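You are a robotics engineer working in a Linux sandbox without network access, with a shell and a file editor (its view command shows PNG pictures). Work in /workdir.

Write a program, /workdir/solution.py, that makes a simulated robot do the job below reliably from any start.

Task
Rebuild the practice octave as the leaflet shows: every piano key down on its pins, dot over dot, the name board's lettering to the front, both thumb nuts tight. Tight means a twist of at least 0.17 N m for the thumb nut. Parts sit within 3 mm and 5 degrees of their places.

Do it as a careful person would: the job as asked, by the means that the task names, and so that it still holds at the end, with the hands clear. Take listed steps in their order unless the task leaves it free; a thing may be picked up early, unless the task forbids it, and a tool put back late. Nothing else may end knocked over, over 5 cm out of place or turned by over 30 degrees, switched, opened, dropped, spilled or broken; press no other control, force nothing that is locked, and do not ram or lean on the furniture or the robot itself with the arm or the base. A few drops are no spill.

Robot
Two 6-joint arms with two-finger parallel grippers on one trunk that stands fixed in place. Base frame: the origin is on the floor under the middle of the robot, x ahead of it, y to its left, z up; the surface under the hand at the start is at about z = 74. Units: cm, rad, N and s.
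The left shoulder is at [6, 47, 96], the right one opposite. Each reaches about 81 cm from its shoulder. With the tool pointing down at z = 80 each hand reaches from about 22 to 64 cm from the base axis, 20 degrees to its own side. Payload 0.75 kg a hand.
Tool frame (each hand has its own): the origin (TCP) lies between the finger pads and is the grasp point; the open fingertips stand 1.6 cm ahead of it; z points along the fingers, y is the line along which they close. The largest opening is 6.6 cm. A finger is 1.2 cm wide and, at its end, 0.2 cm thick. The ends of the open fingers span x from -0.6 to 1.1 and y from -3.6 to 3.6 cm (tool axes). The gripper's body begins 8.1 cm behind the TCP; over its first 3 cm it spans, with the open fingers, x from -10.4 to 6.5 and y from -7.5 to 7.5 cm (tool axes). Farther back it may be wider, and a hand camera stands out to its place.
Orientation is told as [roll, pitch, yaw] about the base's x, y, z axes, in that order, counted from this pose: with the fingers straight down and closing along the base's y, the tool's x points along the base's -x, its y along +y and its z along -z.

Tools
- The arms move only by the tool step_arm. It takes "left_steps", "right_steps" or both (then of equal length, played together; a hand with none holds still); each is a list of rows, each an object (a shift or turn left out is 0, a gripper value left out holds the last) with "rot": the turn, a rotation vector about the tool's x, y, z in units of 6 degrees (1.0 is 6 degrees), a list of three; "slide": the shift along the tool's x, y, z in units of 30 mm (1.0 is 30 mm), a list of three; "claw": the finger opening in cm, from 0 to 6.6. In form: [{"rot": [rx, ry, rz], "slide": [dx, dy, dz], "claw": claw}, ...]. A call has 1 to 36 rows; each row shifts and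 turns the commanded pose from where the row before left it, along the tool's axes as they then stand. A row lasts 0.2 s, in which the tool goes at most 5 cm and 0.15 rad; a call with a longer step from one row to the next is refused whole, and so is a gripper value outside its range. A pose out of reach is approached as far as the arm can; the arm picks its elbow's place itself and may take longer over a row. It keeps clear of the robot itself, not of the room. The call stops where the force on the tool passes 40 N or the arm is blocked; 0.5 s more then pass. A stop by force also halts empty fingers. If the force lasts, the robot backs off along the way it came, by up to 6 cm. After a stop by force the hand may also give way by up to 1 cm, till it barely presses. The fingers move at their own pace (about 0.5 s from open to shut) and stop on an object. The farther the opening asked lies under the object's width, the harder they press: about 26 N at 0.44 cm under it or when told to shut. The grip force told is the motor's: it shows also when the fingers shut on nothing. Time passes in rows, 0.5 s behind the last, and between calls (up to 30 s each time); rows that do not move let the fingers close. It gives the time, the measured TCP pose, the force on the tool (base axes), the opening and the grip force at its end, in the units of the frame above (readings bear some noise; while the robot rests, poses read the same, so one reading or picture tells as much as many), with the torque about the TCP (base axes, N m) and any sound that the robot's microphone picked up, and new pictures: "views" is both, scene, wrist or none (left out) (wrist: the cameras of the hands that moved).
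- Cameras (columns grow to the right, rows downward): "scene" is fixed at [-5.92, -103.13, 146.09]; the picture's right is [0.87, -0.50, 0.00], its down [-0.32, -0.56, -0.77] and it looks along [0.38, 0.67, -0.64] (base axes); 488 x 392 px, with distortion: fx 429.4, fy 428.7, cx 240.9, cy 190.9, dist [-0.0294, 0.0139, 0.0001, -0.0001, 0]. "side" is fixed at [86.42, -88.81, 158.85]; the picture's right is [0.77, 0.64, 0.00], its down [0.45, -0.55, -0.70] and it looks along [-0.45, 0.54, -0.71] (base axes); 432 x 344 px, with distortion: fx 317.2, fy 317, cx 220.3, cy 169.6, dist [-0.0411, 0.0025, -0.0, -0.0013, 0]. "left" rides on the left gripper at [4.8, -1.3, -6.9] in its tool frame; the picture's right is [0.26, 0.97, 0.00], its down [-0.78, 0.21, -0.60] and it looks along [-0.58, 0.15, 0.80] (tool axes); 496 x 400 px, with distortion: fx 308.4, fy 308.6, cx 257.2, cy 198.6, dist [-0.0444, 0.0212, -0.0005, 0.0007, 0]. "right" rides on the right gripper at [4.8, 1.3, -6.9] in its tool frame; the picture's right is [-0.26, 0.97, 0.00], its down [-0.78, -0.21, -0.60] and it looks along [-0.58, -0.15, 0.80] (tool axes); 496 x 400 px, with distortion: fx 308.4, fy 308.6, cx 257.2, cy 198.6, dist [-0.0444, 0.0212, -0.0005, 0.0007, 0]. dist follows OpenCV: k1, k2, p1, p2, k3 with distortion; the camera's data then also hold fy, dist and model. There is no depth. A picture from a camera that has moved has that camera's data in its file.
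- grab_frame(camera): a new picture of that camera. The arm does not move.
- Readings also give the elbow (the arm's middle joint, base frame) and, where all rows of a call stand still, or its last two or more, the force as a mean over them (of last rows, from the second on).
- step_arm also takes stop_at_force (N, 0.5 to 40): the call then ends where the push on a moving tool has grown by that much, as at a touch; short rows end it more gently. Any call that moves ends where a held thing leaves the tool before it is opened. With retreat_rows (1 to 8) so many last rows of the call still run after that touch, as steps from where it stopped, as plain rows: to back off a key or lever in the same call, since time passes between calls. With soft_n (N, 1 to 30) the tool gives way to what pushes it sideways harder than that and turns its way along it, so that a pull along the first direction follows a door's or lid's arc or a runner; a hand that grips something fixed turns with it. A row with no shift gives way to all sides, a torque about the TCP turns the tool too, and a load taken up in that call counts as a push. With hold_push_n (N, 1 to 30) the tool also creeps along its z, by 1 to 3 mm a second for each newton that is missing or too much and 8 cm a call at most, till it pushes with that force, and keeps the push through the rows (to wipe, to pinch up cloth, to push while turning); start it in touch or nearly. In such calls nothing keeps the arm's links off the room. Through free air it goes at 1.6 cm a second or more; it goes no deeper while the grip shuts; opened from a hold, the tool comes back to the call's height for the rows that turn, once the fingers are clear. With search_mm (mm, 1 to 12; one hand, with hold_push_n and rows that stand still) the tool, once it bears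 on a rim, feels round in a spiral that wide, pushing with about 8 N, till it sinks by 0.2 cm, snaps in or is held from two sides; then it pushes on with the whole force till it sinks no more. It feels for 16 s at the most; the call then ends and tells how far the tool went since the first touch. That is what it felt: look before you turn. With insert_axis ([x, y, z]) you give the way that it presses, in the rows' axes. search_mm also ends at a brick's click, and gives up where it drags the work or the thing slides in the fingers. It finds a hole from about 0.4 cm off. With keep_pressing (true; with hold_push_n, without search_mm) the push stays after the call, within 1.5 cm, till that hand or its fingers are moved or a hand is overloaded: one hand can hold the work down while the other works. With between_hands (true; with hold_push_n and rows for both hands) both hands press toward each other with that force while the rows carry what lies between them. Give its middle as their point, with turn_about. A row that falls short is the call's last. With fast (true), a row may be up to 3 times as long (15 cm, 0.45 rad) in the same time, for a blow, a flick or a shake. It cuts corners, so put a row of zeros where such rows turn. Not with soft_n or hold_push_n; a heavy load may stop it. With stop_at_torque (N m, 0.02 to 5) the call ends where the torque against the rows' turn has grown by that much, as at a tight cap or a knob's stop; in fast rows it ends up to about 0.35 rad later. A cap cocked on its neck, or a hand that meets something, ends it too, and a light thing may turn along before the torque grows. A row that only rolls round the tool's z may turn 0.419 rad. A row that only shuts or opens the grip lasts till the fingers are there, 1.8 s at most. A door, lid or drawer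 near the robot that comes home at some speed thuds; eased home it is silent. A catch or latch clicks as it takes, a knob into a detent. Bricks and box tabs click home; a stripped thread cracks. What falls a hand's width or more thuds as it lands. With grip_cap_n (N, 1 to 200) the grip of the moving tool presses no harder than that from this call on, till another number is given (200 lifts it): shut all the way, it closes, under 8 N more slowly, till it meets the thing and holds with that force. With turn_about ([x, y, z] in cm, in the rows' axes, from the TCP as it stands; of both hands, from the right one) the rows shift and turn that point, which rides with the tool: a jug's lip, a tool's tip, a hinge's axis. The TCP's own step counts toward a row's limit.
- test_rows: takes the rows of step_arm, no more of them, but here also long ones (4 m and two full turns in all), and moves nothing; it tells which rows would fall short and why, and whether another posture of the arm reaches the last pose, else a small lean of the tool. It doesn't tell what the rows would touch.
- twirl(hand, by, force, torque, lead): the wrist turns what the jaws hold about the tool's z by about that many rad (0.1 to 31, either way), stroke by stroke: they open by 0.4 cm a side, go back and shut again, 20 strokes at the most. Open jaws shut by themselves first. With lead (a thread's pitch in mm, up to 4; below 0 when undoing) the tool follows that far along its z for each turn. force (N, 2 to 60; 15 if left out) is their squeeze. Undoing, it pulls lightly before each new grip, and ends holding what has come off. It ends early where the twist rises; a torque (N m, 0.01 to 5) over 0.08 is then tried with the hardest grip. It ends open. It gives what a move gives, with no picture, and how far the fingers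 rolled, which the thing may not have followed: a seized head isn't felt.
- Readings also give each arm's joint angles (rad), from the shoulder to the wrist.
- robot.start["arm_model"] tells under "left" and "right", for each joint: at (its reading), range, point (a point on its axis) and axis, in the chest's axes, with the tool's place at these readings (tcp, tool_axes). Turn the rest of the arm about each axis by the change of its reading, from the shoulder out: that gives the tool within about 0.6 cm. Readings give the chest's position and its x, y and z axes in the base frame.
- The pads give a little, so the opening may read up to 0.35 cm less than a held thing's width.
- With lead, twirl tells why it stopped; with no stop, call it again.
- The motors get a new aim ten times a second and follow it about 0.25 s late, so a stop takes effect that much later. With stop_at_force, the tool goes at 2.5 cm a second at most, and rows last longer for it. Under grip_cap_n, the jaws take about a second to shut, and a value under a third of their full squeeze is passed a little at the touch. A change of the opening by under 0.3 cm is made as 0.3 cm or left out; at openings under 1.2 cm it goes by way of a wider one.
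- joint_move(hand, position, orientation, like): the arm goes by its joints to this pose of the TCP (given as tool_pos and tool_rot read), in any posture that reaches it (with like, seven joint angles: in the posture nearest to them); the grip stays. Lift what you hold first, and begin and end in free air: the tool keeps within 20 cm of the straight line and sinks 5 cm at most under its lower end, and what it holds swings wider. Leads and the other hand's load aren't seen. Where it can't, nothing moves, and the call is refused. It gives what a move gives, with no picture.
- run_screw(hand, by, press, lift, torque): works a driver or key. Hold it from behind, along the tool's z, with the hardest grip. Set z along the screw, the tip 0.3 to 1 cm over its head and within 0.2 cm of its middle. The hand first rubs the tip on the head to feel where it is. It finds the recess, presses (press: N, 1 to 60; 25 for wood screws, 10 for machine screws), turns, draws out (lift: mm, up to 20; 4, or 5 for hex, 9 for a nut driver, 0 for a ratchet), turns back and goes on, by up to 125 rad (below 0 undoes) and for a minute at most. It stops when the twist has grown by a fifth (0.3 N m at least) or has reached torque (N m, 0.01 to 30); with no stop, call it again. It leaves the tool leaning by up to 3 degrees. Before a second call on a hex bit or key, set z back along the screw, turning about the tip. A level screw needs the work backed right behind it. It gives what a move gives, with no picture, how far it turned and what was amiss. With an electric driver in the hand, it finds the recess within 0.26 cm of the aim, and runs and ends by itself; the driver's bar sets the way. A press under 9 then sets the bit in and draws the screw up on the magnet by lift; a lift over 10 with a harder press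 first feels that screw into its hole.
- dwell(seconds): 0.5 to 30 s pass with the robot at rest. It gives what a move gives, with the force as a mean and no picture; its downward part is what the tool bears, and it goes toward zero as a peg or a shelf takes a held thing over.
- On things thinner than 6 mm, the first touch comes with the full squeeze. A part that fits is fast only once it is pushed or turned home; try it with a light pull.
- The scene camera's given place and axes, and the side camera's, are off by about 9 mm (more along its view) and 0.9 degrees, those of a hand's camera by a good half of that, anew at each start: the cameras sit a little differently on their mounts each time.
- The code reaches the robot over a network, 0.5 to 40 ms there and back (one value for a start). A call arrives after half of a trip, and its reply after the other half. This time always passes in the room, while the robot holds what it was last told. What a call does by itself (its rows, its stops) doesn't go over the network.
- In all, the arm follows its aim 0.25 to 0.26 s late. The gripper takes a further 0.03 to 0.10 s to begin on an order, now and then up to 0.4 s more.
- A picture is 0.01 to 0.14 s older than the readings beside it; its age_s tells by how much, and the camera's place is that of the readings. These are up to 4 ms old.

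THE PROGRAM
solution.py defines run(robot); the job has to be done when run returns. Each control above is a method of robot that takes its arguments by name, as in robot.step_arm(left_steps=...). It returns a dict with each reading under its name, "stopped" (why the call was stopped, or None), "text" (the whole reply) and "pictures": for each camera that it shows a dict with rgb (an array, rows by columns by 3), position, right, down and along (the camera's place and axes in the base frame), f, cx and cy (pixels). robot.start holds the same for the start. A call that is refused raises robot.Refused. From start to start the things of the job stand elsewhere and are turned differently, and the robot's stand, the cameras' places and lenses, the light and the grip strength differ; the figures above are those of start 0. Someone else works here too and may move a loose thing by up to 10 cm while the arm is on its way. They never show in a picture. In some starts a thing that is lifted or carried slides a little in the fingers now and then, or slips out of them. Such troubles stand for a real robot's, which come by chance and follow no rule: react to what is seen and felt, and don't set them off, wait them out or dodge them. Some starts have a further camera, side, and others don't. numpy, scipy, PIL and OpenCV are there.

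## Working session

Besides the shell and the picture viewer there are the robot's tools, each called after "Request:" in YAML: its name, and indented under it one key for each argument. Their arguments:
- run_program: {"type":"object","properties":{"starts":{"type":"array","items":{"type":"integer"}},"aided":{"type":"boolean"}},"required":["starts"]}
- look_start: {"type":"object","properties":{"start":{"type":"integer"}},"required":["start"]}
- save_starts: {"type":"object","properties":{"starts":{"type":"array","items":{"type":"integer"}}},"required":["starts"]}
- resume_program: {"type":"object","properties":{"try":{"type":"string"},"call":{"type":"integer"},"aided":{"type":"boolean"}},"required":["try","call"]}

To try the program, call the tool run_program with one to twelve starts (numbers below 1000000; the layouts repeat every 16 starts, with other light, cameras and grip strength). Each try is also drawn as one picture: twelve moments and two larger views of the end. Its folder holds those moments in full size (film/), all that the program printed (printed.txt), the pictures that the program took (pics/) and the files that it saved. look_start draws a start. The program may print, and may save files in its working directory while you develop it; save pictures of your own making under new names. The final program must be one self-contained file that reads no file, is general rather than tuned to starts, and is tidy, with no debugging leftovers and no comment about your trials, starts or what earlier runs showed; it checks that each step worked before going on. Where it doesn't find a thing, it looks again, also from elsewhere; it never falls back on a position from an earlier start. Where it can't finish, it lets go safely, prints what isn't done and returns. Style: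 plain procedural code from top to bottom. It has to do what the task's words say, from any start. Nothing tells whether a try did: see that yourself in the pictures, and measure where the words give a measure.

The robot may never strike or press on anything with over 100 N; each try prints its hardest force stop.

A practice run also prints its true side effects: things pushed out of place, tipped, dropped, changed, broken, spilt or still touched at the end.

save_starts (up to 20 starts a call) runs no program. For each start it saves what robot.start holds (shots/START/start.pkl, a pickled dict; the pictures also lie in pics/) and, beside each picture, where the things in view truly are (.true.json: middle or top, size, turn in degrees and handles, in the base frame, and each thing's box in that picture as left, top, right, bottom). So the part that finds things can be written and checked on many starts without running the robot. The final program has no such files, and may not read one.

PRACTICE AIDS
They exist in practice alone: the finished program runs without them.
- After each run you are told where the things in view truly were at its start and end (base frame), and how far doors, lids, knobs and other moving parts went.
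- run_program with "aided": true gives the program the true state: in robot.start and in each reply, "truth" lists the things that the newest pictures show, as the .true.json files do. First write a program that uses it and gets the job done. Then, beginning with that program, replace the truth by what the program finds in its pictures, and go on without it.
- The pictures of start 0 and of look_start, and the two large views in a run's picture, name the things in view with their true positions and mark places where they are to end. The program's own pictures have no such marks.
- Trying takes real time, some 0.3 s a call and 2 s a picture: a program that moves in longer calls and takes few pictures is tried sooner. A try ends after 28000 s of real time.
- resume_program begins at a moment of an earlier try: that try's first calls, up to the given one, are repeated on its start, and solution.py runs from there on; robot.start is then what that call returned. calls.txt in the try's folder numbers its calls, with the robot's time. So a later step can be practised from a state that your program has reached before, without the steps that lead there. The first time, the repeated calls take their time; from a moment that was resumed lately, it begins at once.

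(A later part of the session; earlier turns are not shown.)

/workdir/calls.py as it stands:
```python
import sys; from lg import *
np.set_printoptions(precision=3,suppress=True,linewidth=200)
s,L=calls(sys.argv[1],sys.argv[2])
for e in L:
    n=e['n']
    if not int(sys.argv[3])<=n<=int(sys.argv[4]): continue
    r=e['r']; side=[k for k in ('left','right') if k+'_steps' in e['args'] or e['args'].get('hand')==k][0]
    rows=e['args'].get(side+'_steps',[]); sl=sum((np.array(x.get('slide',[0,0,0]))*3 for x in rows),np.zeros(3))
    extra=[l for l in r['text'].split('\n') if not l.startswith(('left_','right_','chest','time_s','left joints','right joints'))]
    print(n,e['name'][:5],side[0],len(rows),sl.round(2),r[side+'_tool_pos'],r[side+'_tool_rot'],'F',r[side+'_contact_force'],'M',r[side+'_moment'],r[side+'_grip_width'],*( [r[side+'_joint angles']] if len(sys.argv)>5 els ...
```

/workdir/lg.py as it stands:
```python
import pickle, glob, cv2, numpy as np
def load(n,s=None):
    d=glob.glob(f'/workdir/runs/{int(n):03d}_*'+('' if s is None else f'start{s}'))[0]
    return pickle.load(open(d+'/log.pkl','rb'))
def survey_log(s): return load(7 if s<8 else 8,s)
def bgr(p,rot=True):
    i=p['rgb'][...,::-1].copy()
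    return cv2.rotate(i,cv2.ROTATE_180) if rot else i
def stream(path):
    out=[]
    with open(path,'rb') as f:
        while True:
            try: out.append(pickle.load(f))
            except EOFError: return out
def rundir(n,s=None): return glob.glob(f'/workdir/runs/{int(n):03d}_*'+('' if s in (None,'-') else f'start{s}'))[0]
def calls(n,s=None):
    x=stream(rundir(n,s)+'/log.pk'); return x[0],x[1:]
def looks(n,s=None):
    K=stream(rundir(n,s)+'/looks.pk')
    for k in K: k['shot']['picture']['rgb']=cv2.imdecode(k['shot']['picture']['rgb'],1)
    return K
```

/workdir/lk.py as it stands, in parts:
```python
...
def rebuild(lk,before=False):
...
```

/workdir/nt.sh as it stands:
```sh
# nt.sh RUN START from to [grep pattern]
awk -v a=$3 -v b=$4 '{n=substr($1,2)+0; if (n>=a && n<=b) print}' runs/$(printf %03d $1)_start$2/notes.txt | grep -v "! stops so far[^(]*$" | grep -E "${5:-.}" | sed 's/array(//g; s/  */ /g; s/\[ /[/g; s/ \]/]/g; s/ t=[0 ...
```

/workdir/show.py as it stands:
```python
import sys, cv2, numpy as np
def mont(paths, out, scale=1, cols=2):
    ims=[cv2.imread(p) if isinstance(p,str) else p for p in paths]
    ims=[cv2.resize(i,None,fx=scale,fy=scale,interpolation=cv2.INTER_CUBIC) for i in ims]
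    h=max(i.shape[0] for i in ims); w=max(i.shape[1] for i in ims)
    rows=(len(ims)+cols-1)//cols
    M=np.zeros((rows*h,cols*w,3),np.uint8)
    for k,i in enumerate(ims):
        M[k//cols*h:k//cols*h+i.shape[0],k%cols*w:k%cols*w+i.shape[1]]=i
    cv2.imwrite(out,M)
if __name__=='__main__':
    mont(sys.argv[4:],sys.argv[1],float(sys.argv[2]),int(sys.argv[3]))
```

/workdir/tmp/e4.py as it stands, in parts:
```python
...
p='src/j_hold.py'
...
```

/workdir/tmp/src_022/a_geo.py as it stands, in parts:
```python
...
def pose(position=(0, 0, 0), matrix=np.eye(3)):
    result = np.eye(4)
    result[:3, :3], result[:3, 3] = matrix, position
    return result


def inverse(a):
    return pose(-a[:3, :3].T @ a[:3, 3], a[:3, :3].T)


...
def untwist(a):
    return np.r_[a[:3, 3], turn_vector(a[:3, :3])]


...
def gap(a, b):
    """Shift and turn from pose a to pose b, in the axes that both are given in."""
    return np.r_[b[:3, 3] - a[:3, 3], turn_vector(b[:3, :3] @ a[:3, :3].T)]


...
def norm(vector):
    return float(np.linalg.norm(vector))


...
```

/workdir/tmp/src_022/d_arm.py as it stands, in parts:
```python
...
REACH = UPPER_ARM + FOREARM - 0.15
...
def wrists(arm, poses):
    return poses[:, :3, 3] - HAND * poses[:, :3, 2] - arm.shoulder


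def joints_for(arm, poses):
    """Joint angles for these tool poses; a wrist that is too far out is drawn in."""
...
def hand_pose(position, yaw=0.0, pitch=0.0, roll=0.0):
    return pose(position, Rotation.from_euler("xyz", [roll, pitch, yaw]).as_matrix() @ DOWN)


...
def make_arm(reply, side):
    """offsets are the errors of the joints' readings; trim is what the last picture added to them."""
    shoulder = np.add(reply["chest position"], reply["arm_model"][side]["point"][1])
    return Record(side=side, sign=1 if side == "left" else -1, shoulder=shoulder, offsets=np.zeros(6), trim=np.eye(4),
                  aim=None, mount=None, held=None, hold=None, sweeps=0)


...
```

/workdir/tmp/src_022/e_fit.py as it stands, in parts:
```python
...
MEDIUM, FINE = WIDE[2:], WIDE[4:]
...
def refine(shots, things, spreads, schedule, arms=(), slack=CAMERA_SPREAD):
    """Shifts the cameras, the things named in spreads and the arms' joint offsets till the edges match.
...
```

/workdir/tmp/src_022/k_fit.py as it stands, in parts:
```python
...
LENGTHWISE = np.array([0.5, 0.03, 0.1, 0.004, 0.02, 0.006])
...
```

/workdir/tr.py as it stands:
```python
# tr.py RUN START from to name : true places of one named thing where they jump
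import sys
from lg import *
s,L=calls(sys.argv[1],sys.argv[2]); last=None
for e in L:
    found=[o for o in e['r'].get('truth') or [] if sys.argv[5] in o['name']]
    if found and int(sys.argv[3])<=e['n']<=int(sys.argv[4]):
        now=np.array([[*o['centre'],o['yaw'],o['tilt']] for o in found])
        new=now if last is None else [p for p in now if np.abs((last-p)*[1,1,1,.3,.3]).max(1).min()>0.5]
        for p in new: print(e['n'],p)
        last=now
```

View /workdir/tmp/a.png

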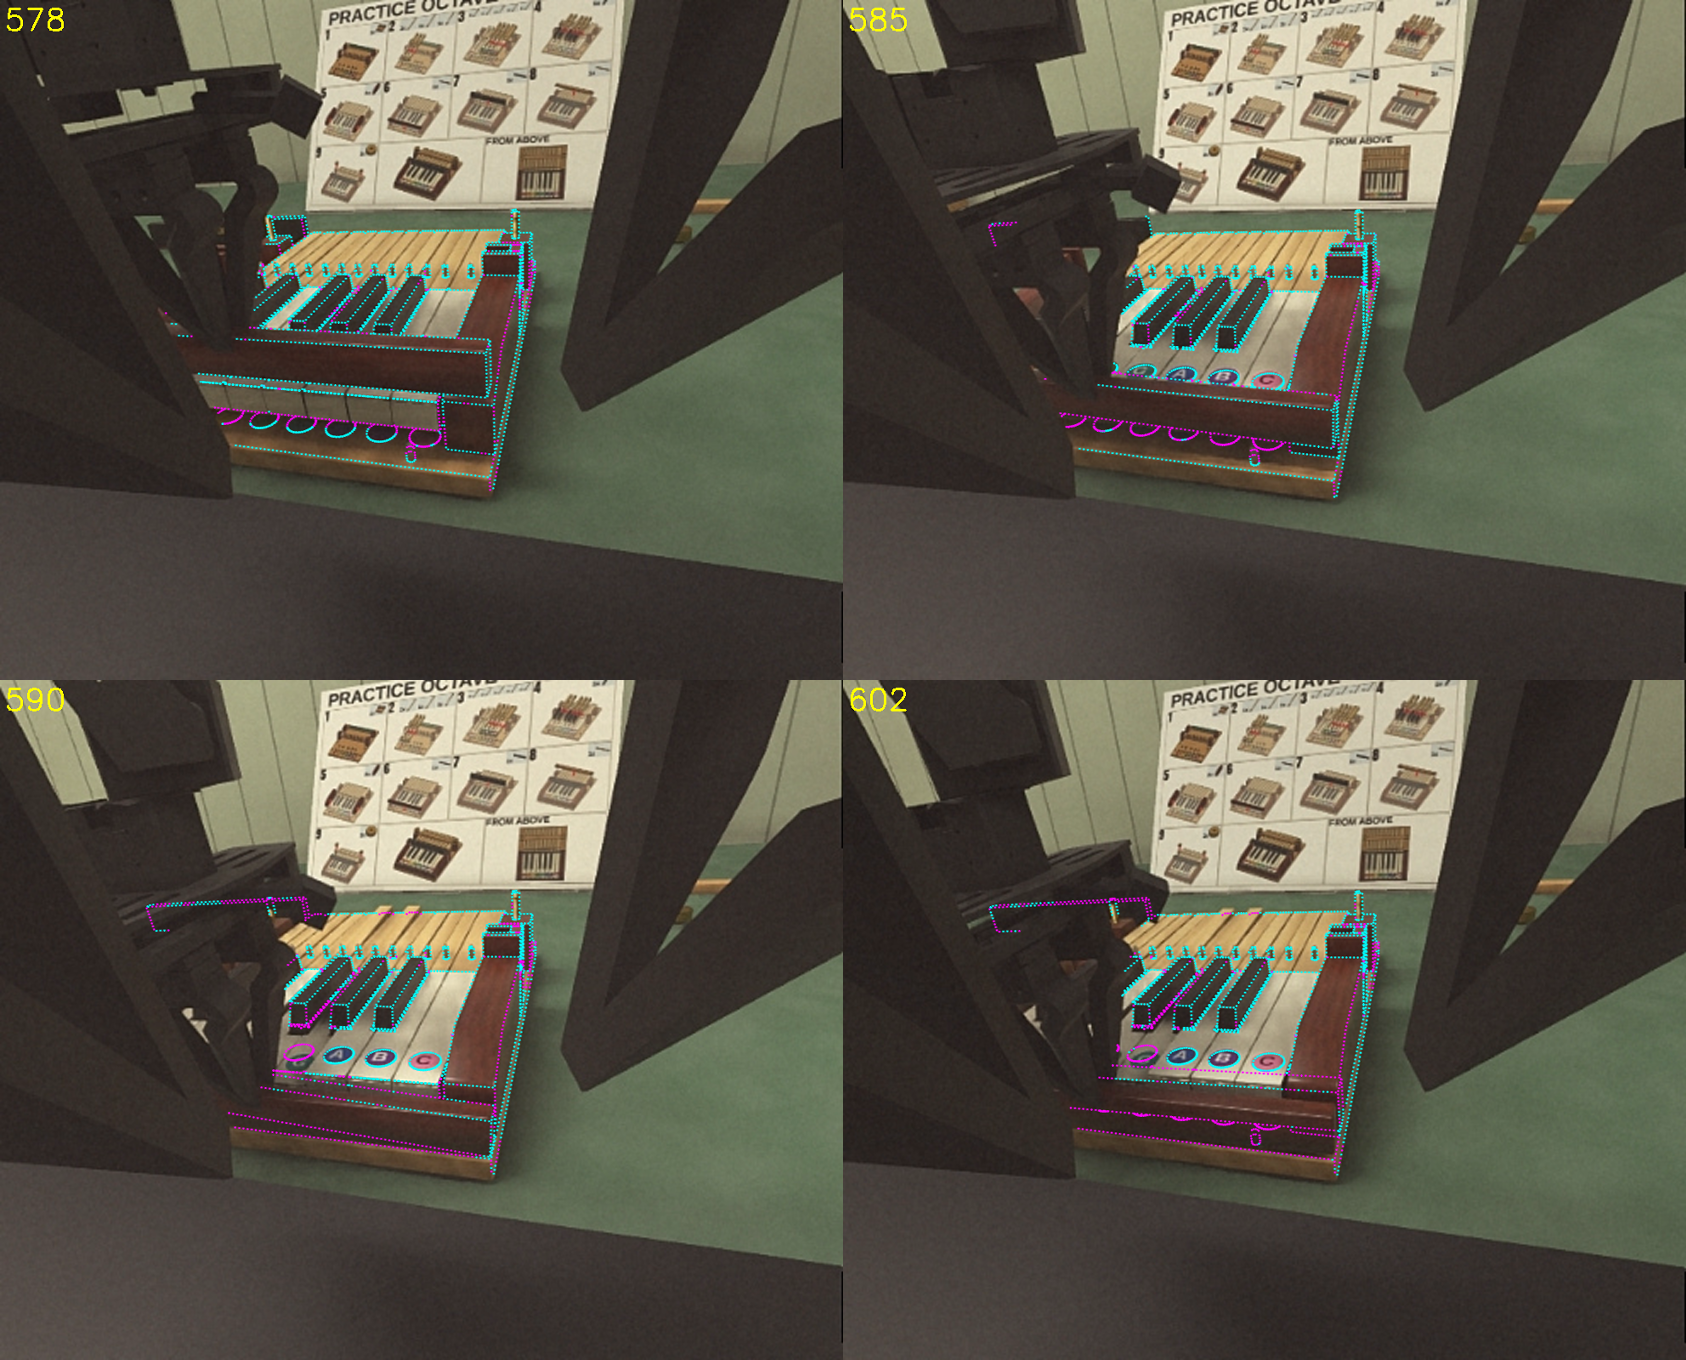

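```bash
cd /workdir && cat > tmp/t7.py <<'E'
from lk import *
import lg
TIGHT=np.array([0.3,0.03,0.02,0.002,0.002,0.003])
for run,start,first,ns in ((22,77,578,(585,590,593,596)),(22,77,648,(654,662,665,668)),):
    KS={k['n']:k for k in lg.looks(run,start) if k['n'] in (first,*ns)}
    g0=KS[first]['things'][17]['grip']
    for n in ns:
        for sp in (LENGTHWISE,TIGHT):
            shot,things=rebuild(KS[n]); s=things[17]; hand=s.pose@inverse(s.grip); s.grip=g0; s.pose=hand@g0; shot.slack=np.zeros(6)
            m=refine([shot],things,{s:sp},MEDIUM)[s]
            print(n,round(m.overall,2),round(m.share,2),untwist(inverse(g0)@s.grip),gap(things[0].pose@s.place,s.pose)[:3])
E
python tmp/t7.py 2>&1 || PYTHONPATH=. python tmp/t7.py; for s in 72 73 74 75 78; do echo == $s; W=150 ./nt.sh 22 $s 0 2000 | awk '/== front strip/{p=1} /== name/{p=0} p' | grep -E "helper|threaded|checked" | cut -c1-95; done
```

```text
585 0.52 0.3 [-0.076 -0.004  0.067  0.     0.003 -0.   ] [ 0.03  -0.041  1.745]
585 0.51 0.3 [-0.069 -0.015  0.009  0.     0.001  0.001] [ 0.041 -0.034  1.687]
590 0.26 0.26 [-0.014  0.013 -0.166 -0.001 -0.043 -0.003] [-0.085  0.009  0.423]
590 0.16 0.13 [-0.155  0.004 -0.003 -0.    -0.    -0.   ] [-0.081 -0.128  0.59 ]
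593 0.47 0.01 [ 0.005 -0.011  0.157  0.001 -0.014 -0.001] [-0.155  0.041  1.841]
593 0.35 0.01 [-0.008 -0.011  0.007  0.    -0.    -0.   ] [-0.154  0.024  1.691]
596 0.49 0.44 [-0.276 -0.01   0.157  0.001 -0.014 -0.001] [-0.098 -0.333  1.857]
596 0.32 0.0 [-0.016 -0.012  0.007  0.    -0.    -0.   ] [-0.092 -0.078  1.7  ]
654 0.46 0.4 [-0.315 -0.001  0.02   0.    -0.004 -0.   ] [ 0.136 -0.371  2.115]
654 0.47 0.44 [-0.307 -0.002  0.001  0.    -0.    -0.   ] [ 0.137 -0.362  2.096]
662 0.49 0.48 [ 0.034  0.008 -0.097 -0.001 -0.038 -0.003] [-0.081 -1.055  0.985]
662 0.19 0.16 [ 0.04   0.016 -0.009 -0.    -0.001 -0.001] [-0.09  -1.046  1.072]
665 0.47 0.46 [ 0.063 -0.005  0.077  0.    -0.036 -0.002] [ 0.004 -1.026  2.173]
665 0.3 0.28 [ 0.006 -0.002  0.001  0.    -0.    -0.   ] [ 0.001 -1.087  2.1  ]
668 0.48 0.44 [-0.201  0.001 -0.017  0.    -0.032 -0.002] [-0.231 -0.452  1.756]
668 0.27 0.27 [-0.253  0.01  -0.007 -0.    -0.    -0.   ] [-0.242 -0.504  1.77 ]
== 72
[564] helper 0.59 0.6 110.0 0.54 998.0 [0.165 -0.018 0.128 0.001 0.01 0.004] [0.075 0.062 0.13 
[571] helper 0.49 0.51 101.0 0.57 998.0 [0.033 -0.007 0.048 0.001 -0.004 0.001] [0.055 0.015 0.
[575] helper 0.48 0.43 108.0 0.52 1059.0 [-0.033 0.01 -0.09 -0. -0.005 -0.] [0.088 -0.054 0.055
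[575] threaded [-0.02 -0.002 0.421 0.008 -0.002 -0.003] [-2.6, 5.2, -2.0]
[580] checked 0.0 0.0 0.0 [0. 0. 0. 0. 0. 0.] [-0. 0.] [25.379 -16.964 74. 0. -0. -0.012] [0.04
[582] checked 0.59 0.2 140.0 [0.08 -0.003 -0.402 -0.014 0.027 -0.004] [-0.227 -0.577] [25.329 -
== 73
[498] helper 0.37 0.36 113.0 0.56 988.0 [0.067 0.02 0.094 -0.002 -0.005 -0.001] [-0.04 0.014 0.
[504] helper 0.4 0.4 105.0 0.64 908.0 [0.031 0.011 0.033 -0.001 0. -0.001] [-0.02 -0.028 0.086 
[509] helper 0.32 0.29 113.0 0.59 968.0 [-0.009 0.002 -0.008 -0. 0.009 -0.003] [0.037 -0.038 -0
[509] threaded [-0.039 -0.163 0.889 0.002 0. 0.002] [0.9, -6.0, 0.5]
[514] checked 0.0 0.0 0.0 [0. 0. 0. 0. 0. 0.] [0. -0.] [24.34 -15.79 74. 0. 0. -0.009] [0.004 0
[516] checked 0.49 0.0 135.0 [0.079 -0.002 -0.273 -0.01 0.014 -0.005] [-0.156 -0.39] [24.35 -15
== 74
[532] helper 0.6 0.47 101.0 0.58 975.0 [0.082 -0.004 -0.042 0. 0.002 0.003] [0.056 0.102 0.165 
[556] helper 0.55 0.23 69.0 0.6 466.0 [0.273 -0.005 0.068 -0. -0.005 -0.001] [-0.074 0.029 0.07
[565] helper 0.25 0.23 47.0 0.6 523.0 [0.013 0.005 -0.07 -0. 0.007 0.] [-0.022 0.069 0.091 0.00
[571] helper 0.0 0.0 0.0 0.48 621.0 [0. 0. 0. 0. 0. 0.] [-0.009 0.008 0.013 0.001 -0.001 0.001]
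[571] threaded [-0.035 -0.013 0.285 -0.001 -0.002 0.001] [-0.2, 1.0, -0.6]
[576] checked 0.0 0.0 0.0 [0. 0. 0. 0. 0. 0.] [0. -0.] [25.355 -17.048 74. 0. 0. -0.01] [0.052 
[578] checked 0.55 0.32 130.0 [0.067 0.028 -0.314 -0.008 0.024 -0.004] [-0.217 -0.411] [25.349 
== 75
[478] helper 0.7 0.42 85.0 0.57 560.0 [-0.028 -0.005 0.09 -0. -0.001 0.] [-0.029 0.039 -0.124 0
[485] helper 0.54 0.55 72.0 0.62 557.0 [0.197 -0.003 0.037 0. -0.003 -0.001] [0.055 0.02 -0.138
[490] helper 0.48 0.49 52.0 0.52 665.0 [-0.21 -0.004 0.057 0. -0.004 -0.] [0.046 -0.051 -0.184 
[490] threaded [0.008 -0.082 0.533 0.01 -0.008 -0.004] [-1.4, 0.5, 0.4]
[495] checked 0.6 0.62 153.0 [0.036 0.015 -0.059 0. -0.005 0.001] [-0.062 -0.055] [26.294 -19.8
== 78
[560] helper 0.59 0.24 58.0 0.61 498.0 [0.343 -0.003 0.061 0. -0.002 -0.] [-0.117 0.187 -0.058 
[566] helper 0.4 0.4 50.0 0.63 563.0 [0.091 -0.001 0.019 0. -0.002 -0.] [-0.104 0.254 -0.086 -0
[572] helper 0.0 0.0 0.0 0.54 618.0 [0. 0. 0. 0. 0. 0.] [-0.102 0.177 -0.126 -0.002 -0.006 -0.0
[572] threaded [0.056 -0.108 0.89 -0.002 0.003 0.012] [-1.7, -0.7, 1.7]
[577] checked 0.51 0.52 142.0 [0.071 0.015 -0.109 -0.003 0.005 -0.004] [-0.077 -0.142] [24.38 -
```

```bash
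cd /workdir && W=190 ./nt.sh 22 77 568 593 | cut -c1-150; python calls.py 22 77 584 590 | cut -c1-120; python tr.py 22 77 560 640 strip | head -30; python lk.py 22 77 "[577,584,589]" 1.2 3
```

```text
[568] sight front strip left 0.52 0.54 139.0 [-0.651 0.038 -0. -0. 0. 0.018] [-0.044 0.217 0.014 0.001 0.002 -0.001]
[570] sight front strip left 0.44 0.43 177.0 [0.036 0.01 -0. 0. 0. 0.002] [0.021 0.227 -0.025 -0.002 0.001 -0.001]
[572] gripped 1.01 [0.054 -0.113 0.089 -0.001 -0.001 0.003]
[574] inspect 0.42 0.04 114.0 0.37 149.0 [0. 0.02 -0.166 -0.001 -0.001 -0.001] [-0.021 0.24 -0.019 0.001 0.004 -0.001]
[577] inspect 0.38 0.09 111.0 0.51 890.0 [0.001 -0.002 0.052 0.001 -0.001 0.001] [-0.262 -0.097 -0.162 -0.001 -0.001 0.001]
[578] helper 0.65 0.39 88.0 0.52 808.0 [0.01 0.002 0.003 -0. 0.001 0.] [0.074 -0.008 0.183 0.003 -0.001 -0.003]
[581] inspect 0.47 0.08 107.0 0.45 787.0 [0. -0.017 0.094 0.001 -0. 0.001] [-0.253 -0.065 -0.098 -0.001 0.001 0.002]
[584] inspect 0.48 0.01 114.0 0.46 718.0 [0.001 -0.095 0.438 0.006 0.003 0.002] [-0.274 -0.1 -0.083 -0.002 0.001 -0.001]
[585] helper 0.33 0.33 71.0 0.56 725.0 [0.005 0.015 -0.228 -0.001 -0.029 -0.002] [-0.027 0.13 0.268 0.007 0.002 -0.003]
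[586] hover [-0.003 0.033 1.755 0. -0.004 -0.002] -2.3
[587] down [0.043 -0.164 1.283 -0.006 -0.002 -0.002] [-0.4, 1.8, 0.1]
[588] down [-0.038 -0.02 0.291 -0.003 0.001 0.003] [-1.9, 1.7, -2.6]
[589] inspect 0.45 0.0 115.0 0.29 603.0 [-0. -0.003 -0.018 0. 0. 0.001] [-0.279 0.237 -0.529 -0.004 -0.006 0.008]
[590] helper 0.22 0.2 84.0 0.52 741.0 [-0.013 0.011 -0.143 -0. -0.048 -0.003] [0.004 -0.003 0.117 0.004 0.001 -0.003]
[590] threaded [-0.029 0.025 0.732 0.049 -0.003 -0.013] [-1.1, 2.5, -2.3]
[592] inspect 0.41 0.0 117.0 0.41 728.0 [0. -0.009 0.041 0.002 0.002 -0.006] [-0.178 -0.127 0.029 -0.001 -0.003 -0.006]
[593] helper 0.5 0.23 67.0 0.57 724.0 [0.03 -0.004 0.048 0. 0.048 0.004] [-0.009 0.057 0.214 0.005 0.001 -0.003]
584 step_ l 1 [0. 0. 0.] [27.83, -2.98, 80.83] [0.019, 0.026, 1.501] F [1.3, -1.5, -1.6] M [0.15, 0.16, 0.0] 1.01
585 step_ r 1 [0. 0. 0.] [15.08, -14.74, 88.46] [0.098, -0.433, 0.427] F [0.3, 1.3, -0.6] M [-0.03, -0.02, -0.01] 6.61
586 step_ l 4 [-0.11  0.11  0.15] [27.71, -2.91, 80.61] [0.01, 0.053, 1.501] F [-1.3, 3.6, -2.3] M [-0.18, -0.11, 0.0] 1
587 step_ l 5 [-0.05 -0.01  0.95] [27.77, -3.09, 80.14] [0.011, 0.059, 1.501] F [-0.4, 1.8, 0.1] M [0.09, 0.04, 0.01] 1.
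588 step_ l 6 [-0.05  0.    0.54] [27.7, -2.96, 79.15] [0.014, 0.056, 1.507] F [-1.9, 1.7, -2.6] M [-0.24, -0.23, -0.01]
589 step_ l 1 [0. 0. 0.] [27.7, -2.96, 79.16] [0.014, 0.056, 1.507] F [-1.4, 2.0, -1.3] M [-0.26, -0.17, -0.01] 1.01
590 step_ r 1 [0. 0. 0.] [15.1, -14.73, 88.48] [0.1, -0.433, 0.426] F [-0.6, 0.8, -0.1] M [-0.05, 0.0, -0.04] 6.61
560 [41.8 15.3 78.1  1.   2. ]
562 [41.8 15.4 76.6  2.   7. ]
563 [41.7 15.4 75.9  2.   4. ]
564 [41.8 15.4 75.4  2.   1. ]
572 [41.8 15.3 75.1  2.   2. ]
573 [41.9 15.3 80.2  3.   1. ]
575 [27.6 -3.2 81.4 90.   1. ]
579 [27.1 -3.  80.5 90.   1. ]
580 [27.3 -3.2 78.9 90.   1. ]
582 [28.2 -3.4 78.5 90.   1. ]
588 [28.  -3.2 76.9 90.   0. ]
591 [28.  -3.1 78.7 90.   0. ]
597 [28.  -2.9 78.4 90.   2. ]
598 [28.1 -2.9 77.8 89.   0. ]
603 [28.  -3.2 78.2 90.   1. ]
610 [28.  -3.2 77.5 90.   2. ]
615 [28.  -3.3 77.6 90.   1. ]
618 [28.  -3.2 78.1 90.   3. ]
623 [27.9 -5.1 78.1 90.   2. ]
624 [28.  -5.3 77.8 90.   0. ]
628 [28.1 -5.7 83.8 91.   1. ]
630 [42.4 15.5 78.   1.   2. ]
632 [42.3 15.6 76.2  1.   3. ]
633 [42.4 15.6 75.5  1.   2. ]
634 [42.5 15.6 75.1  1.   0. ]
```

View /workdir/tmp/a.png

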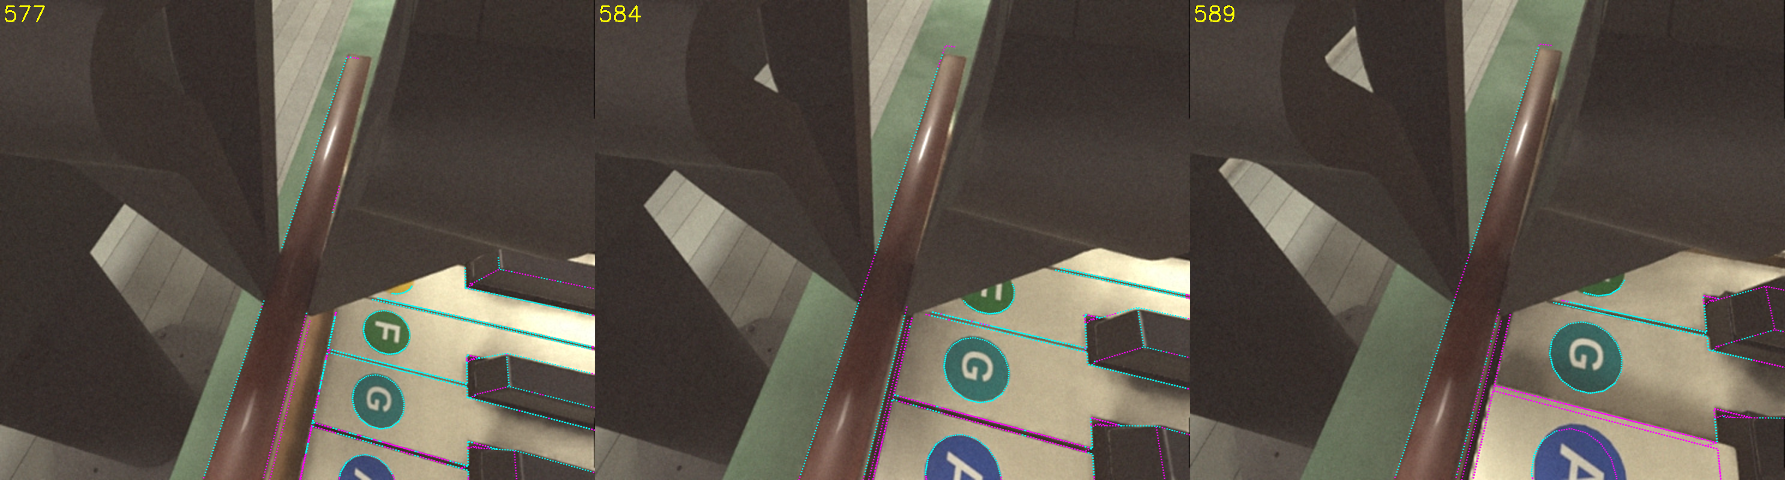

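```bash
cd /workdir && for f in runs/019_*/notes.txt runs/021_*/notes.txt runs/022_*/notes.txt; do awk '/== /{p=0} /== front strip/{p=1} p' $f | grep -E "down|threaded|checked" | grep -v "set down" | sed 's/ t=[0-9]*//; s/  */ /g; s/\[ /[/g' | awk -v f=$f '/ down /{d=$3" "$4" "$5" F"$NF} /threaded/{print substr(f,6,11), d, "| thr", $3,$4,$5,$6} /checked/{if($3>0)print "      checked",$3,$6,$7,$8,$12,$13}'; done | head -70
```

```text
019_start34 [0.042 0.112 0.519 F0.2] | thr [0.061 0.19 0.341 0.007
      checked 0.63 [-0.032 -0.018 -0.053 [-0.116 0.01
019_start35 [0.012 0.09 0.411 F-0.6] | thr [0.039 0.118 0.2 0.009
      checked 0.22 [-0.023 0.001 -0.475 [-0.206 -0.744]
      checked 0.26 [-0.038 0.007 -0.178 [-0.12 -0.237]
019_start36 [0.011 -0.29 0.8 F3.5] | thr [0.08 -0.83 1.061 -0.006
019_start36 [-0.066 -0.075 0.307 F-1.3] | thr [-0.027 -0.184 0.786 0.038
      checked 0.63 [-0. -0.011 -0.137 ] [-0.042
019_start37 [0.093 -0.429 1.16 F0.5] | thr [-0.09 -0.404 1.16 -0.013
019_start37 [-0.095 -0.229 0.19 F-0.9] | thr [0.024 -0.013 0.484 0.018
      checked 0.51 [0.038 -0. -0.169 [-0.138 -0.2
019_start38 [-0.05 -0.166 0.632 F-0.2] | thr [-0.018 -0.076 0.676 -0.005
      checked 0.59 [0.063 -0.005 -0.206 [-0.127 -0.285]
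019_start39 [-0.007 -0.051 0.59 F-0.9] | thr [-0.073 -0.049 0.859 0.026
      checked 0.52 [0.005 -0.018 -0.162 [-0.007 -0.318]
022_start72 [-0.017 0.077 0.404 F-1.8] | thr [-0.02 -0.002 0.421 0.008
      checked 0.59 [0.08 -0.003 -0.402 [-0.227 -0.577]
022_start73 [-0.001 -0.187 0.871 F0.4] | thr [-0.039 -0.163 0.889 0.002
      checked 0.49 [0.079 -0.002 -0.273 [-0.156 -0.39
022_start74 [0.022 0.038 0.221 F-1.8] | thr [-0.035 -0.013 0.285 -0.001
      checked 0.55 [0.067 0.028 -0.314 [-0.217 -0.411]
022_start75 [0.058 0.114 0.567 F-0.7] | thr [0.008 -0.082 0.533 0.01
      checked 0.6 [0.036 0.015 -0.059 [-0.062 -0.055]
022_start77 [-0.038 -0.02 0.291 F-2.6] | thr [-0.029 0.025 0.732 0.049
022_start77 [-0.067 -0.354 0.591 F-0.3] | thr [0.017 -0.258 1.269 -0.026
022_start77 [-0.186 -0.165 0.684 F2.5] | thr [0.066 -0.258 1.375 -0.01
022_start77 [0.018 -0.25 1.183 F6.1] | thr [0.034 -0.979 1.384 0.048
022_start77 [-0.048 -0.353 1.108 F5.6] | thr [-0.104 -0.083 0.986 0.025
022_start77 [-0.013 -0.205 1.199 F4.8] | thr [0.106 -0.142 1.399 0.047
022_start77 [-0.051 -0.184 0.421 F-0.7] | thr [0.015 0.001 0.858 0.038
      checked 0.45 [-0.004 0. -0.14 ] [-0.139
022_start78 [-0.02 -0.038 0.638 F1.5] | thr [0.056 -0.108 0.89 -0.002
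      checked 0.51 [0.071 0.015 -0.109 [-0.077 -0.142]
```

```bash
cd /workdir && python calls.py 22 77 498 508 | cut -c1-125; W=170 ./nt.sh 22 77 795 850 | grep -v checkp | cut -c1-150;  python calls.py 22 77 799 822 | cut -c1-125
```

```text
498 step_ r 1 [0. 0. 0.] [66.22, -7.64, 80.88] [0.11, -0.797, 0.323] F [-3.3, -2.2, -0.4] M [-0.06, 0.06, -0.02] 3.95
499 step_ r 5 [-0.26 -0.06  1.65] [68.0, -6.86, 81.86] [0.115, -0.828, 0.321] F [-19.6, -13.2, 4.4] M [0.1, -0.13, 0.0] 3.95
500 step_ r 5 [ 0.03 -0.01 -0.04] [67.88, -6.94, 81.44] [0.11, -0.822, 0.324] F [-15.7, -9.9, 2.3] M [0.17, -0.15, 0.0] 3.95
501 step_ r 5 [ 1.31 -0.12  0.51] [67.69, -7.02, 80.84] [0.106, -0.813, 0.33] F [-3.3, -2.3, 4.0] M [-0.15, 0.13, -0.02] 3.95
502 step_ r 7 [-5.2   0.56 -4.55] [67.53, -7.18, 85.17] [0.099, -0.798, 0.335] F [15.3, 10.7, -0.8] M [-0.11, 0.2, -0.02] 3.9
503 step_ r 5 [ 4.69 -0.01 -4.26] [61.76, -9.6, 85.13] [0.112, -0.796, 0.328] F [8.3, 5.5, -0.9] M [-0.03, 0.09, -0.04] 6.54
504 step_ r 1 [0. 0. 0.] [61.75, -9.6, 85.13] [0.112, -0.796, 0.328] F [6.1, 4.5, -0.8] M [0.05, 0.02, -0.02] 6.54
505 step_ r 5 [ 0.23 -0.33  5.19] [65.14, -8.36, 81.21] [0.103, -0.792, 0.325] F [-9.0, -7.5, 0.2] M [0.14, -0.16, 0.04] 3.95
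506 step_ r 1 [0. 0. 0.] [65.15, -8.34, 81.26] [0.103, -0.792, 0.325] F [-9.4, -7.4, -0.8] M [0.16, -0.15, 0.03] 3.95
507 step_ r 5 [0.03 0.02 1.57] [66.04, -7.68, 79.91] [0.106, -0.794, 0.331] F [6.9, 5.2, -1.2] M [-0.09, 0.18, -0.05] 3.95
508 step_ r 1 [0. 0. 0.] [66.07, -7.69, 79.94] [0.107, -0.796, 0.328] F [11.4, 7.5, 0.5] M [-0.13, 0.26, -0.07] 2.34
[799] checked 0.59 0.0 92.0 [-0.009 0. -0.073 -0.002 -0.004 -0.] [-0.056 -0.091] [28.209 -3.586 74. 0. -0. -0.014] [0.065 -0.041 0.052 0.001 0. -0.004
[799] draw near rail right 6 [0.557] 0.43
[801] sight rail right 0.72 0.0 122.0 [0.097 -0.001 -0. 0. 0. -0.003] [0.009 0.066 -0.03 -0.001 -0. -0.001]
[804] SETBACK the hand met something
[805] draw near rail right 7 [0.303] 0.43
[807] sight rail right 0.69 0.0 160.0 [0.022 -0. -0. 0. -0. 0.] [0.008 0.051 -0.016 -0. -0. -0.001]
[811] SETBACK the hand met something
[812] draw near rail right 7 [1.549] 0.3
[814] sight rail right 0.69 0.0 135.0 [-0.018 0. -0. 0. -0. -0.001] [0.007 0.035 -0.003 0. -0. -0.001]
[819] ! stopped in row 3 (right hand): the force on the tool passed its limit at 40 N (the readings are from after the stop); the commanded pose is no
[829] sought rail True 0.36 [68.155 -30.538 73.665 0.035 -0.022 -1.579]
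[829] == rail right 4.17 0.15 0.15 True
[831] sight rail right 0.51 0.03 145.0 [-0.006 0. -0. -0. -0. 0.002] [0.008 0.001 0.003 -0. -0.001 -0.]
[831] SETBACK the rail is not where it was
[842] sought rail True 0.67 [67.841 -40.933 74.05 0.012 0. 1.563]
[842] == rail right 3.03 0 0.15 True
[844] sight rail right 0.67 0.69 158.0 [-0.025 0.072 -0. 0. -0. 0.003] [0.008 0.015 -0.007 -0.001 -0. -0.]
[846] sight rail right 0.61 0.61 134.0 [0.086 0.009 -0. 0. 0. -0.001] [-0.001 0.046 -0.06 -0.001 0. 0.]
[849] gripped 1.71 [-0.127 0.003 -0.359 -0.001 0.006 0.001]
799 step_ r 1 [0. 0. 0.] [25.84, -0.35, 93.68] [0.089, -0.414, -0.052] F [-1.4, -7.1, -3.0] M [0.18, -0.13, 0.09] 6.61
800 step_ r 21 [-38.64 -40.42  33.54] [75.07, -40.96, 82.49] [0.1, -0.759, -0.115] F [-3.7, -0.5, 0.1] M [-0.08, -0.05, 0.03]
801 step_ r 1 [0. 0. 0.] [75.08, -40.96, 82.51] [0.099, -0.759, -0.117] F [-4.6, 0.8, -0.3] M [-0.02, -0.08, 0.04] 6.61
802 step_ r 5 [-0.21 -0.07  3.98] [77.79, -40.93, 79.47] [0.093, -0.758, -0.103] F [-13.3, -0.5, 0.9] M [-0.04, -0.24, 0.07] 
803 step_ r 6 [ 1.69 -0.18  1.84] [78.72, -40.91, 79.5] [0.105, -0.793, -0.115] F [-27.3, -3.1, 6.1] M [0.02, -0.21, 0.03] 6.
804 step_ r 6 [ 0.02 -0.   -0.04] [78.48, -41.0, 78.88] [0.099, -0.782, -0.112] F [-15.9, -2.2, 4.8] M [-0.02, -0.03, 0.03] 6
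805 step_ r 8 [-5.97  0.58 -5.26] [78.64, -40.94, 85.05] [0.1, -0.789, -0.108] F [-3.6, 0.0, -1.1] M [-0.05, -0.22, 0.03] 6.6
806 step_ r 5 [ 4.6  -0.31 -0.36] [75.0, -40.9, 81.71] [0.099, -0.752, -0.115] F [-4.2, 0.9, -1.1] M [-0.04, -0.2, 0.02] 6.61
807 step_ r 1 [0. 0. 0.] [75.01, -40.9, 81.73] [0.099, -0.754, -0.115] F [-3.7, -0.8, -1.6] M [-0.03, -0.16, 0.05] 6.61
808 step_ r 5 [-0.67 -0.06  3.69] [78.06, -41.03, 79.42] [0.091, -0.757, -0.108] F [-1.8, -0.7, -1.2] M [0.04, -0.08, -0.01] 
809 step_ r 6 [ 1.71 -0.15  1.79] [78.72, -40.97, 79.33] [0.105, -0.793, -0.122] F [2.6, 0.4, 3.1] M [0.02, 0.24, -0.04] 6.61
810 step_ r 6 [ 2.07 -0.19  0.96] [78.14, -40.92, 78.26] [0.096, -0.762, -0.111] F [-22.4, -2.5, 7.7] M [-0.05, 0.09, -0.02] 
811 step_ r 5 [ 0.01 -0.   -0.01] [78.22, -40.87, 78.42] [0.101, -0.768, -0.113] F [-25.7, -3.2, 8.0] M [0.08, -0.22, -0.01] 
812 step_ r 7 [-5.3   0.67 -5.22] [77.95, -40.89, 82.38] [0.089, -0.738, -0.101] F [12.6, 1.5, -0.9] M [0.04, 0.33, -0.01] 6.
813 step_ r 5 [ 2.64 -0.17 -1.72] [75.0, -40.71, 81.7] [0.112, -0.847, -0.122] F [4.8, 1.0, -1.6] M [0.0, 0.14, -0.04] 6.61
814 step_ r 1 [0. 0. 0.] [75.0, -40.73, 81.7] [0.112, -0.847, -0.12] F [5.1, 1.7, -1.0] M [-0.01, 0.15, -0.05] 6.61
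815 step_ r 5 [-0.32 -0.23  3.72] [77.86, -41.25, 79.46] [0.112, -0.848, -0.128] F [-2.6, -0.3, -0.3] M [-0.03, 0.15, -0.01] 
816 step_ r 4 [-0.04  0.13  0.03] [77.9, -40.92, 79.35] [0.114, -0.855, -0.126] F [5.6, 0.5, -1.7] M [-0.01, 0.16, -0.03] 6.6
817 step_ r 6 [ 1.84 -0.2   1.62] [77.97, -40.95, 76.84] [0.107, -0.853, -0.121] F [-12.9, -2.4, -0.3] M [0.11, -0.24, 0.01] 
818 step_ r 29 [ 6.7  -0.03 -3.61] [70.9, -40.41, 78.54] [0.063, -0.289, -0.068] F [-15.1, -1.6, 3.2] M [0.05, 0.01, 0.01] 6.
819 step_ r 8 [-1.33  0.22 -3.81] [71.79, -40.45, 80.81] [0.068, -0.326, -0.072] F [13.6, 0.9, 1.2] M [0.03, 0.22, 0.02] 6.61
820 step_ r 8 [  5.05   1.9  -14.06] [62.69, -39.0, 92.94] [0.045, -0.096, 0.058] F [-11.4, -1.5, -4.0] M [0.09, -0.19, 0.03]
821 step_ r 1 [0. 0. 0.] [62.71, -39.01, 93.1] [0.045, -0.096, 0.058] F [-3.0, 0.5, -1.2] M [0.06, -0.01, 0.01] 6.61 stops so
822 step_ r 15 [-2.71  0.23  5.94] [65.86, -40.85, 87.55] [0.089, -0.36, -1.236] F [-0.2, -0.3, -0.1] M [0.08, 0.05, -0.04] 6
```

```bash
cd /workdir && cat > tmp/t8.py <<'E'
from dev import *
import lg,sys
run,start,lo,hi=map(int,sys.argv[1:5])
s,L=lg.calls(run,start); arms={k:make_arm(s,k) for k in ('left','right')}
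for e in L:
    if lo<=e['n']<=hi:
        r=e['r']; side='left' if 'left_steps' in e['args'] else 'right'; a=arms[side]; ro=r[side+'_tool_rot']; p=hand_pose(r[side+'_tool_pos'],ro[2],ro[1],ro[0])
        print(e['n'],len(e['args'][side+'_steps']),p[:3,3],joints_for(a,p)[0],round(REACH-norm(wrists(a,p[None])[0]),2),[l[:150] for l in r['text'].split('\n') if 'reach' in l or 'short' in l])
E
PYTHONPATH=. python tmp/t8.py 22 77 494 508; PYTHONPATH=. python tmp/t8.py 22 77 800 820
```

```text
Traceback (most recent call last):
  File "/workdir/tmp/t8.py", line 1, in <module>
    from dev import *
  File "/workdir/dev.py", line 3, in <module>
    for f in sorted(glob.glob('/workdir/src/*.py')): exec(compile(open(f).read(),f,'exec'))
                                                     ~~~~^^^^^^^^^^^^^^^^^^^^^^^^^^^^^^^^^^
  File "/workdir/src/a_geo.py", line 4, in <module>
    import cv2
ModuleNotFoundError: No module named 'cv2'
Traceback (most recent call last):
  File "/workdir/tmp/t8.py", line 1, in <module>
    from dev import *
  File "/workdir/dev.py", line 3, in <module>
    for f in sorted(glob.glob('/workdir/src/*.py')): exec(compile(open(f).read(),f,'exec'))
                                                     ~~~~^^^^^^^^^^^^^^^^^^^^^^^^^^^^^^^^^^
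  File "/workdir/src/a_geo.py", line 4, in <module>
    import cv2
ModuleNotFoundError: No module named 'cv2'
```

```bash
cd /workdir && echo $PYTHONPATH; python - 22 77 494 508 < tmp/t8.py; python - 22 77 800 820 < tmp/t8.py
```

```text
494 19 [62.68 -9.26 85.34] [ 0.617  0.844  1.149 -0.294  0.362  0.479] 6.58 []
495 1 [62.69 -9.25 85.38] [ 0.617  0.843  1.148 -0.293  0.363  0.478] 6.56 []
496 5 [66.15 -7.7  81.68] [ 0.605  1.062  0.845 -0.228  0.437  0.404] 3.0 []
497 4 [66.21 -7.66 80.84] [ 0.604  1.086  0.822 -0.214  0.445  0.39 ] 2.78 []
498 1 [66.22 -7.64 80.88] [ 0.604  1.085  0.822 -0.215  0.445  0.391] 2.78 []
499 5 [68.   -6.86 81.86] [ 0.599  1.168  0.636 -0.185  0.515  0.349] 1.3 []
500 5 [67.88 -6.94 81.44] [ 0.599  1.17   0.643 -0.189  0.512  0.353] 1.35 []
501 5 [67.69 -7.02 80.84] [ 0.599  1.173  0.654 -0.187  0.508  0.348] 1.42 []
502 7 [67.53 -7.18 85.17] [ 0.599  1.1    0.645 -0.16   0.604  0.316] 1.36 []
503 5 [61.76 -9.6  85.13] [ 0.62   0.814  1.212 -0.302  0.332  0.49 ] 7.49 []
504 1 [61.75 -9.6  85.13] [ 0.62   0.814  1.213 -0.303  0.332  0.491] 7.49 []
505 5 [65.14 -8.36 81.21] [ 0.606  1.02   0.941 -0.254  0.4    0.432] 3.99 []
506 1 [65.15 -8.34 81.26] [ 0.606  1.02   0.94  -0.253  0.402  0.431] 3.97 []
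507 5 [66.04 -7.68 79.91] [ 0.605  1.096  0.833 -0.219  0.426  0.391] 2.88 []
508 1 [66.07 -7.69 79.94] [ 0.605  1.096  0.833 -0.224  0.424  0.398] 2.89 []
800 21 [ 75.07 -40.96  82.49] [ 0.101  0.949  1.02  -0.124  0.412  0.27 ] 4.9 []
801 1 [ 75.08 -40.96  82.51] [ 0.102  0.95   1.019 -0.131  0.413  0.279] 4.89 []
802 5 [ 77.79 -40.93  79.47] [ 0.097  1.135  0.75  -0.094  0.497  0.227] 2.14 []
803 6 [ 78.72 -40.91  79.5 ] [ 0.096  1.171  0.694 -0.099  0.482  0.236] 1.71 []
804 6 [ 78.48 -41.    78.88] [ 0.096  1.175  0.702 -0.103  0.481  0.239] 1.77 []
805 8 [ 78.64 -40.94  85.05] [ 0.095  1.076  0.693 -0.082  0.582  0.211] 1.7 []
806 5 [ 75.   -40.9   81.71] [ 0.103  0.963  1.018 -0.127  0.408  0.275] 4.87 []
807 1 [ 75.01 -40.9   81.73] [ 0.103  0.962  1.019 -0.129  0.405  0.277] 4.89 []
808 5 [ 78.06 -41.03  79.42] [ 0.096  1.153  0.714 -0.101  0.516  0.236] 1.86 []
809 6 [ 78.72 -40.97  79.33] [ 0.097  1.174  0.693 -0.112  0.48   0.252] 1.7 []
810 6 [ 78.14 -40.92  78.26] [ 0.097  1.179  0.705 -0.102  0.494  0.24 ] 1.79 []
811 5 [ 78.22 -40.87  78.42] [ 0.097  1.176  0.708 -0.097  0.487  0.237] 1.81 []
812 7 [ 77.95 -40.89  82.38] [ 0.097  1.108  0.694 -0.079  0.599  0.212] 1.71 []
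813 5 [ 75.   -40.71  81.7 ] [ 0.108  0.939  1.118 -0.259  0.242  0.404] 6.16 []
814 1 [ 75.   -40.73  81.7 ] [ 0.108  0.939  1.118 -0.25   0.241  0.393] 6.16 []
815 5 [ 77.86 -41.25  79.46] [ 0.095  1.098  0.874 -0.178  0.322  0.316] 3.28 []
816 4 [ 77.9  -40.92  79.35] [ 0.1    1.101  0.875 -0.188  0.311  0.327] 3.3 []
817 6 [ 77.97 -40.95  76.84] [ 0.1    1.16   0.843 -0.213  0.289  0.35 ] 2.98 []
818 29 [ 70.9  -40.41  78.54] [0.096 1.152 0.587 0.017 1.107 0.15 ] 1.0 []
819 8 [ 71.79 -40.45  80.81] [0.095 1.142 0.539 0.015 1.128 0.151] 0.73 []
820 8 [ 62.69 -39.    92.94] [0.127 0.775 0.808 0.039 1.459 0.064] 2.65 []
```

```bash
cd /workdir && python - <<'E'
from dev import *
import lg
Q=[]
for d in glob.glob('runs/01[6-9]_*')+glob.glob('runs/02*'):
    try: x=lg.stream(d+'/log.pk')
    except Exception as e: continue
    s=x[0]
    if 'arm_model' not in s: continue
    for side in('left','right'):
        a=make_arm(s,side)
        P=np.array([hand_pose(e['r'][side+'_tool_pos'],*np.array(e['r'][side+'_tool_rot'])[[2,1,0]]) for e in x[1:] if side+'_steps' in e['args']])
        if len(P): Q.append(joints_for(a,P))
print(s['arm_model']['left']['range'])
Q=np.vstack(Q); print(len(Q)); print(np.percentile(Q,[0,.02,.1,1,99,99.9,99.98,100],axis=0))
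print(np.histogram(Q[:,1],np.arange(1.10,1.26,.01)))
E
```

```text
[[-3.05433, 3.05433], [-1.81514, 1.22173], [0.0, 0.0], [0.03491, 3.10669], [-3.05433, 3.05433], [-1.8326, 2.19911], [-3.05433, 3.05433]]
21911
[[-1.932 -1.075  0.234 -1.916  0.241 -2.985]
 [-1.644 -0.842  0.239 -1.797  0.289 -2.98 ]
 [-1.577 -0.431  0.279 -1.487  0.319 -2.96 ]
 [-1.395 -0.355  0.454 -0.725  0.476 -2.818]
 [ 1.437  1.171  2.393  0.736  1.757  2.75 ]
 [ 1.629  1.22   2.603  1.066  1.863  2.956]
 [ 1.746  1.235  2.653  1.612  1.888  2.968]
 [ 1.793  1.246  2.709  1.83   1.924  3.058]]
(array([179, 167, 126, 111, 102,  74,  85,  77,  32,  44,  30,  25,  10,  10,   2]), array([1.1 , 1.11, 1.12, 1.13, 1.14, 1.15, 1.16, 1.17, 1.18, 1.19, 1.2 , 1.21, 1.22, 1.23, 1.24, 1.25]))
```

```bash
cd /workdir && grep -H "passed its limit\|blocked" runs/01[7-9]_*/notes.txt runs/02*/notes.txt | sed 's/(the readings.*//' | cut -c6-140; cat t_plan.py; cat tp.sh
```

```text
017_start29/notes.txt:[56 t=135]    ! stops so far: 1, the hardest at 40 N stopped in row 4 (right hand): the force on the tool passed 
022_start77/notes.txt:[819 t=1500]    ! stopped in row 3 (right hand): the force on the tool passed its limit at 40 N 
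from dev import *
class Stop(Exception): pass
import dev
def mw(*a): raise Stop
dev.make_way=mw
N=[]
dev.note=lambda *a: N.append(a)
for st in eval(sys.argv[1]):
    s,bench,shots=pickle.load(open(f'tmp/loc{st}.pkl','rb')); t=time.time()
    bench.backdrop=find_backdrop(shots)
    for a in bench.arms: a.trim=np.eye(4)
    out=[]
    new=make_parts()
    for p,q in zip(bench.parts,new): q.pose=p.pose
    f=bench.frame.pose; bench.frame=make_part('frame','fixed',frame_solids()); bench.frame.pose=f; bench.platform=make_platform()
    bench.parts=new; bench.things=[bench.frame,bench.platform,*new]
    for kind in ("black", "cheek", "nut"):
        alike = [part for part in bench.parts if part.kind == kind]
        for part, a in zip(alike, sorted((part.pose for part in alike), key=lambda a: -a[1, 3])): part.pose = a
    bench.home=f; bench.doubt=None; sh=frame_shift(bench); out.append(f'{time.time()-t:.0f}s way{len(in_the_way(bench,sh))}')
    try: sh.any() and shift_frame(bench,sh)
    except Stop: bench.frame.pose=shifted(f,sh); out.append(str(N[-1][1:]))
    for p in bench.parts:
        if p.pose is None: out.append(p.kind+':-'); continue
        if p.kind=='name' and p.pose[1,0]<0: p.pose=p.pose@flat_pose(0,0,0,np.pi)
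        pl=make_plan(bench,p)
        if pl is None:
            try: draw_near(bench,p)
            except (Stop,Setback) as e: out.append(repr(e)+str(N[-1][2:]))
        if pl is None or pl.hold.roll: out.append(f'roll{pl and pl.hold.roll}')
        if p.kind not in KEYS or pl is None: out.append(f'{p.kind[:2]}:'+(f'NONE{untwist(p.pose)[[0,1,5]].round(1)}' if pl is None else f"{pl.arm.side[0]}{'' if pl.relay is None else '^' if pl.relay[2,3]>80 else '*'}{pl.cost:.1f}"))
        p.pose=bench.frame.pose@p.place; p.base=bench.frame
    print(st,round(time.time()-t),' '.join(out))
OMP_NUM_THREADS=1 python t_plan.py "range(8)" > tmp/p1.txt & OMP_NUM_THREADS=1 python t_plan.py "range(8,16)" > tmp/p2.txt; wait; cat tmp/p1.txt tmp/p2.txt
```

```bash
cd /workdir && W=170 ./nt.sh 22 79 80 260 | grep -v checkp | cut -c1-140 | head -40; python tr.py 22 79 0 300 "C" | head -12
```

```text
[80] gripped 0.97 [0.029 0.077 -0.122 -0.002 0.003 -0.002]
[82] dragged [0.882 -0.771 0.] [2.644 -1.569 -0.076 0.002 0.001 0.007] [-6.2, -4.1, 0.1]
[91] frame sought [np.float64(0.655121696458855), np.float64(0.6553056576625103)] [0.004 -0.041 0. 0. -0. 0.006]
[91] == red key right 0.0 0 0 False
[93] sight red key right 0.36 0.36 144.0 [-0.039 -0.028 -0. -0. 0. 0.002] [-0.016 -0.131 0.029 -0.003 0.003 0.001]
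[95] sight red key right 0.05 0.01 188.0 [0.089 -0.112 0. 0. -0. -0.015] [-0.025 -0.061 0.084 -0.003 0.001 -0.001]
[95] SETBACK the red key is not where it was
[106] sought red key True 0.01 [35.858 -8.296 79.392 -0.015 -0.073 0.001]
[131] sought red key False 0.05 [23.834 -17.387 79.028 2.138 -2.137 0.101]
[142] sought red key True 0.01 [35.802 -8.203 78.59 0.097 -0.139 0.016]
[142] SETBACK the red key is not in sight
[152] sought red key True 0.02 [23.787 -22.484 75.92 0.282 -0.051 0.064]
[177] sought red key False 0.05 [22.803 -17.413 77.56 2.201 2.198 -0.117]
[188] sought red key True 0.01 [35.813 -8.271 79.298 0.094 -0.073 0.01]
[188] SETBACK the red key is not in sight
[198] sought red key True 0.01 [36.685 -8.079 79.184 0.098 -0.062 0.022]
[223] sought red key False 0.11 [32.257 -38.622 74.045 -0.02 -0.007 -0.019]
[234] sought red key True 0.01 [35.671 -8.024 78.69 -0.03 -0.146 0.022]
[234] SETBACK the red key is not in sight
[244] sought red key True 0.01 [36.708 -8.133 79.088 0.023 -0.055 0.021]
```

```bash
cd /workdir && python lk.py 22 79 "[93,95,98,100,102,104,106,112]" 0.85 4
```

```text
(no output)
```

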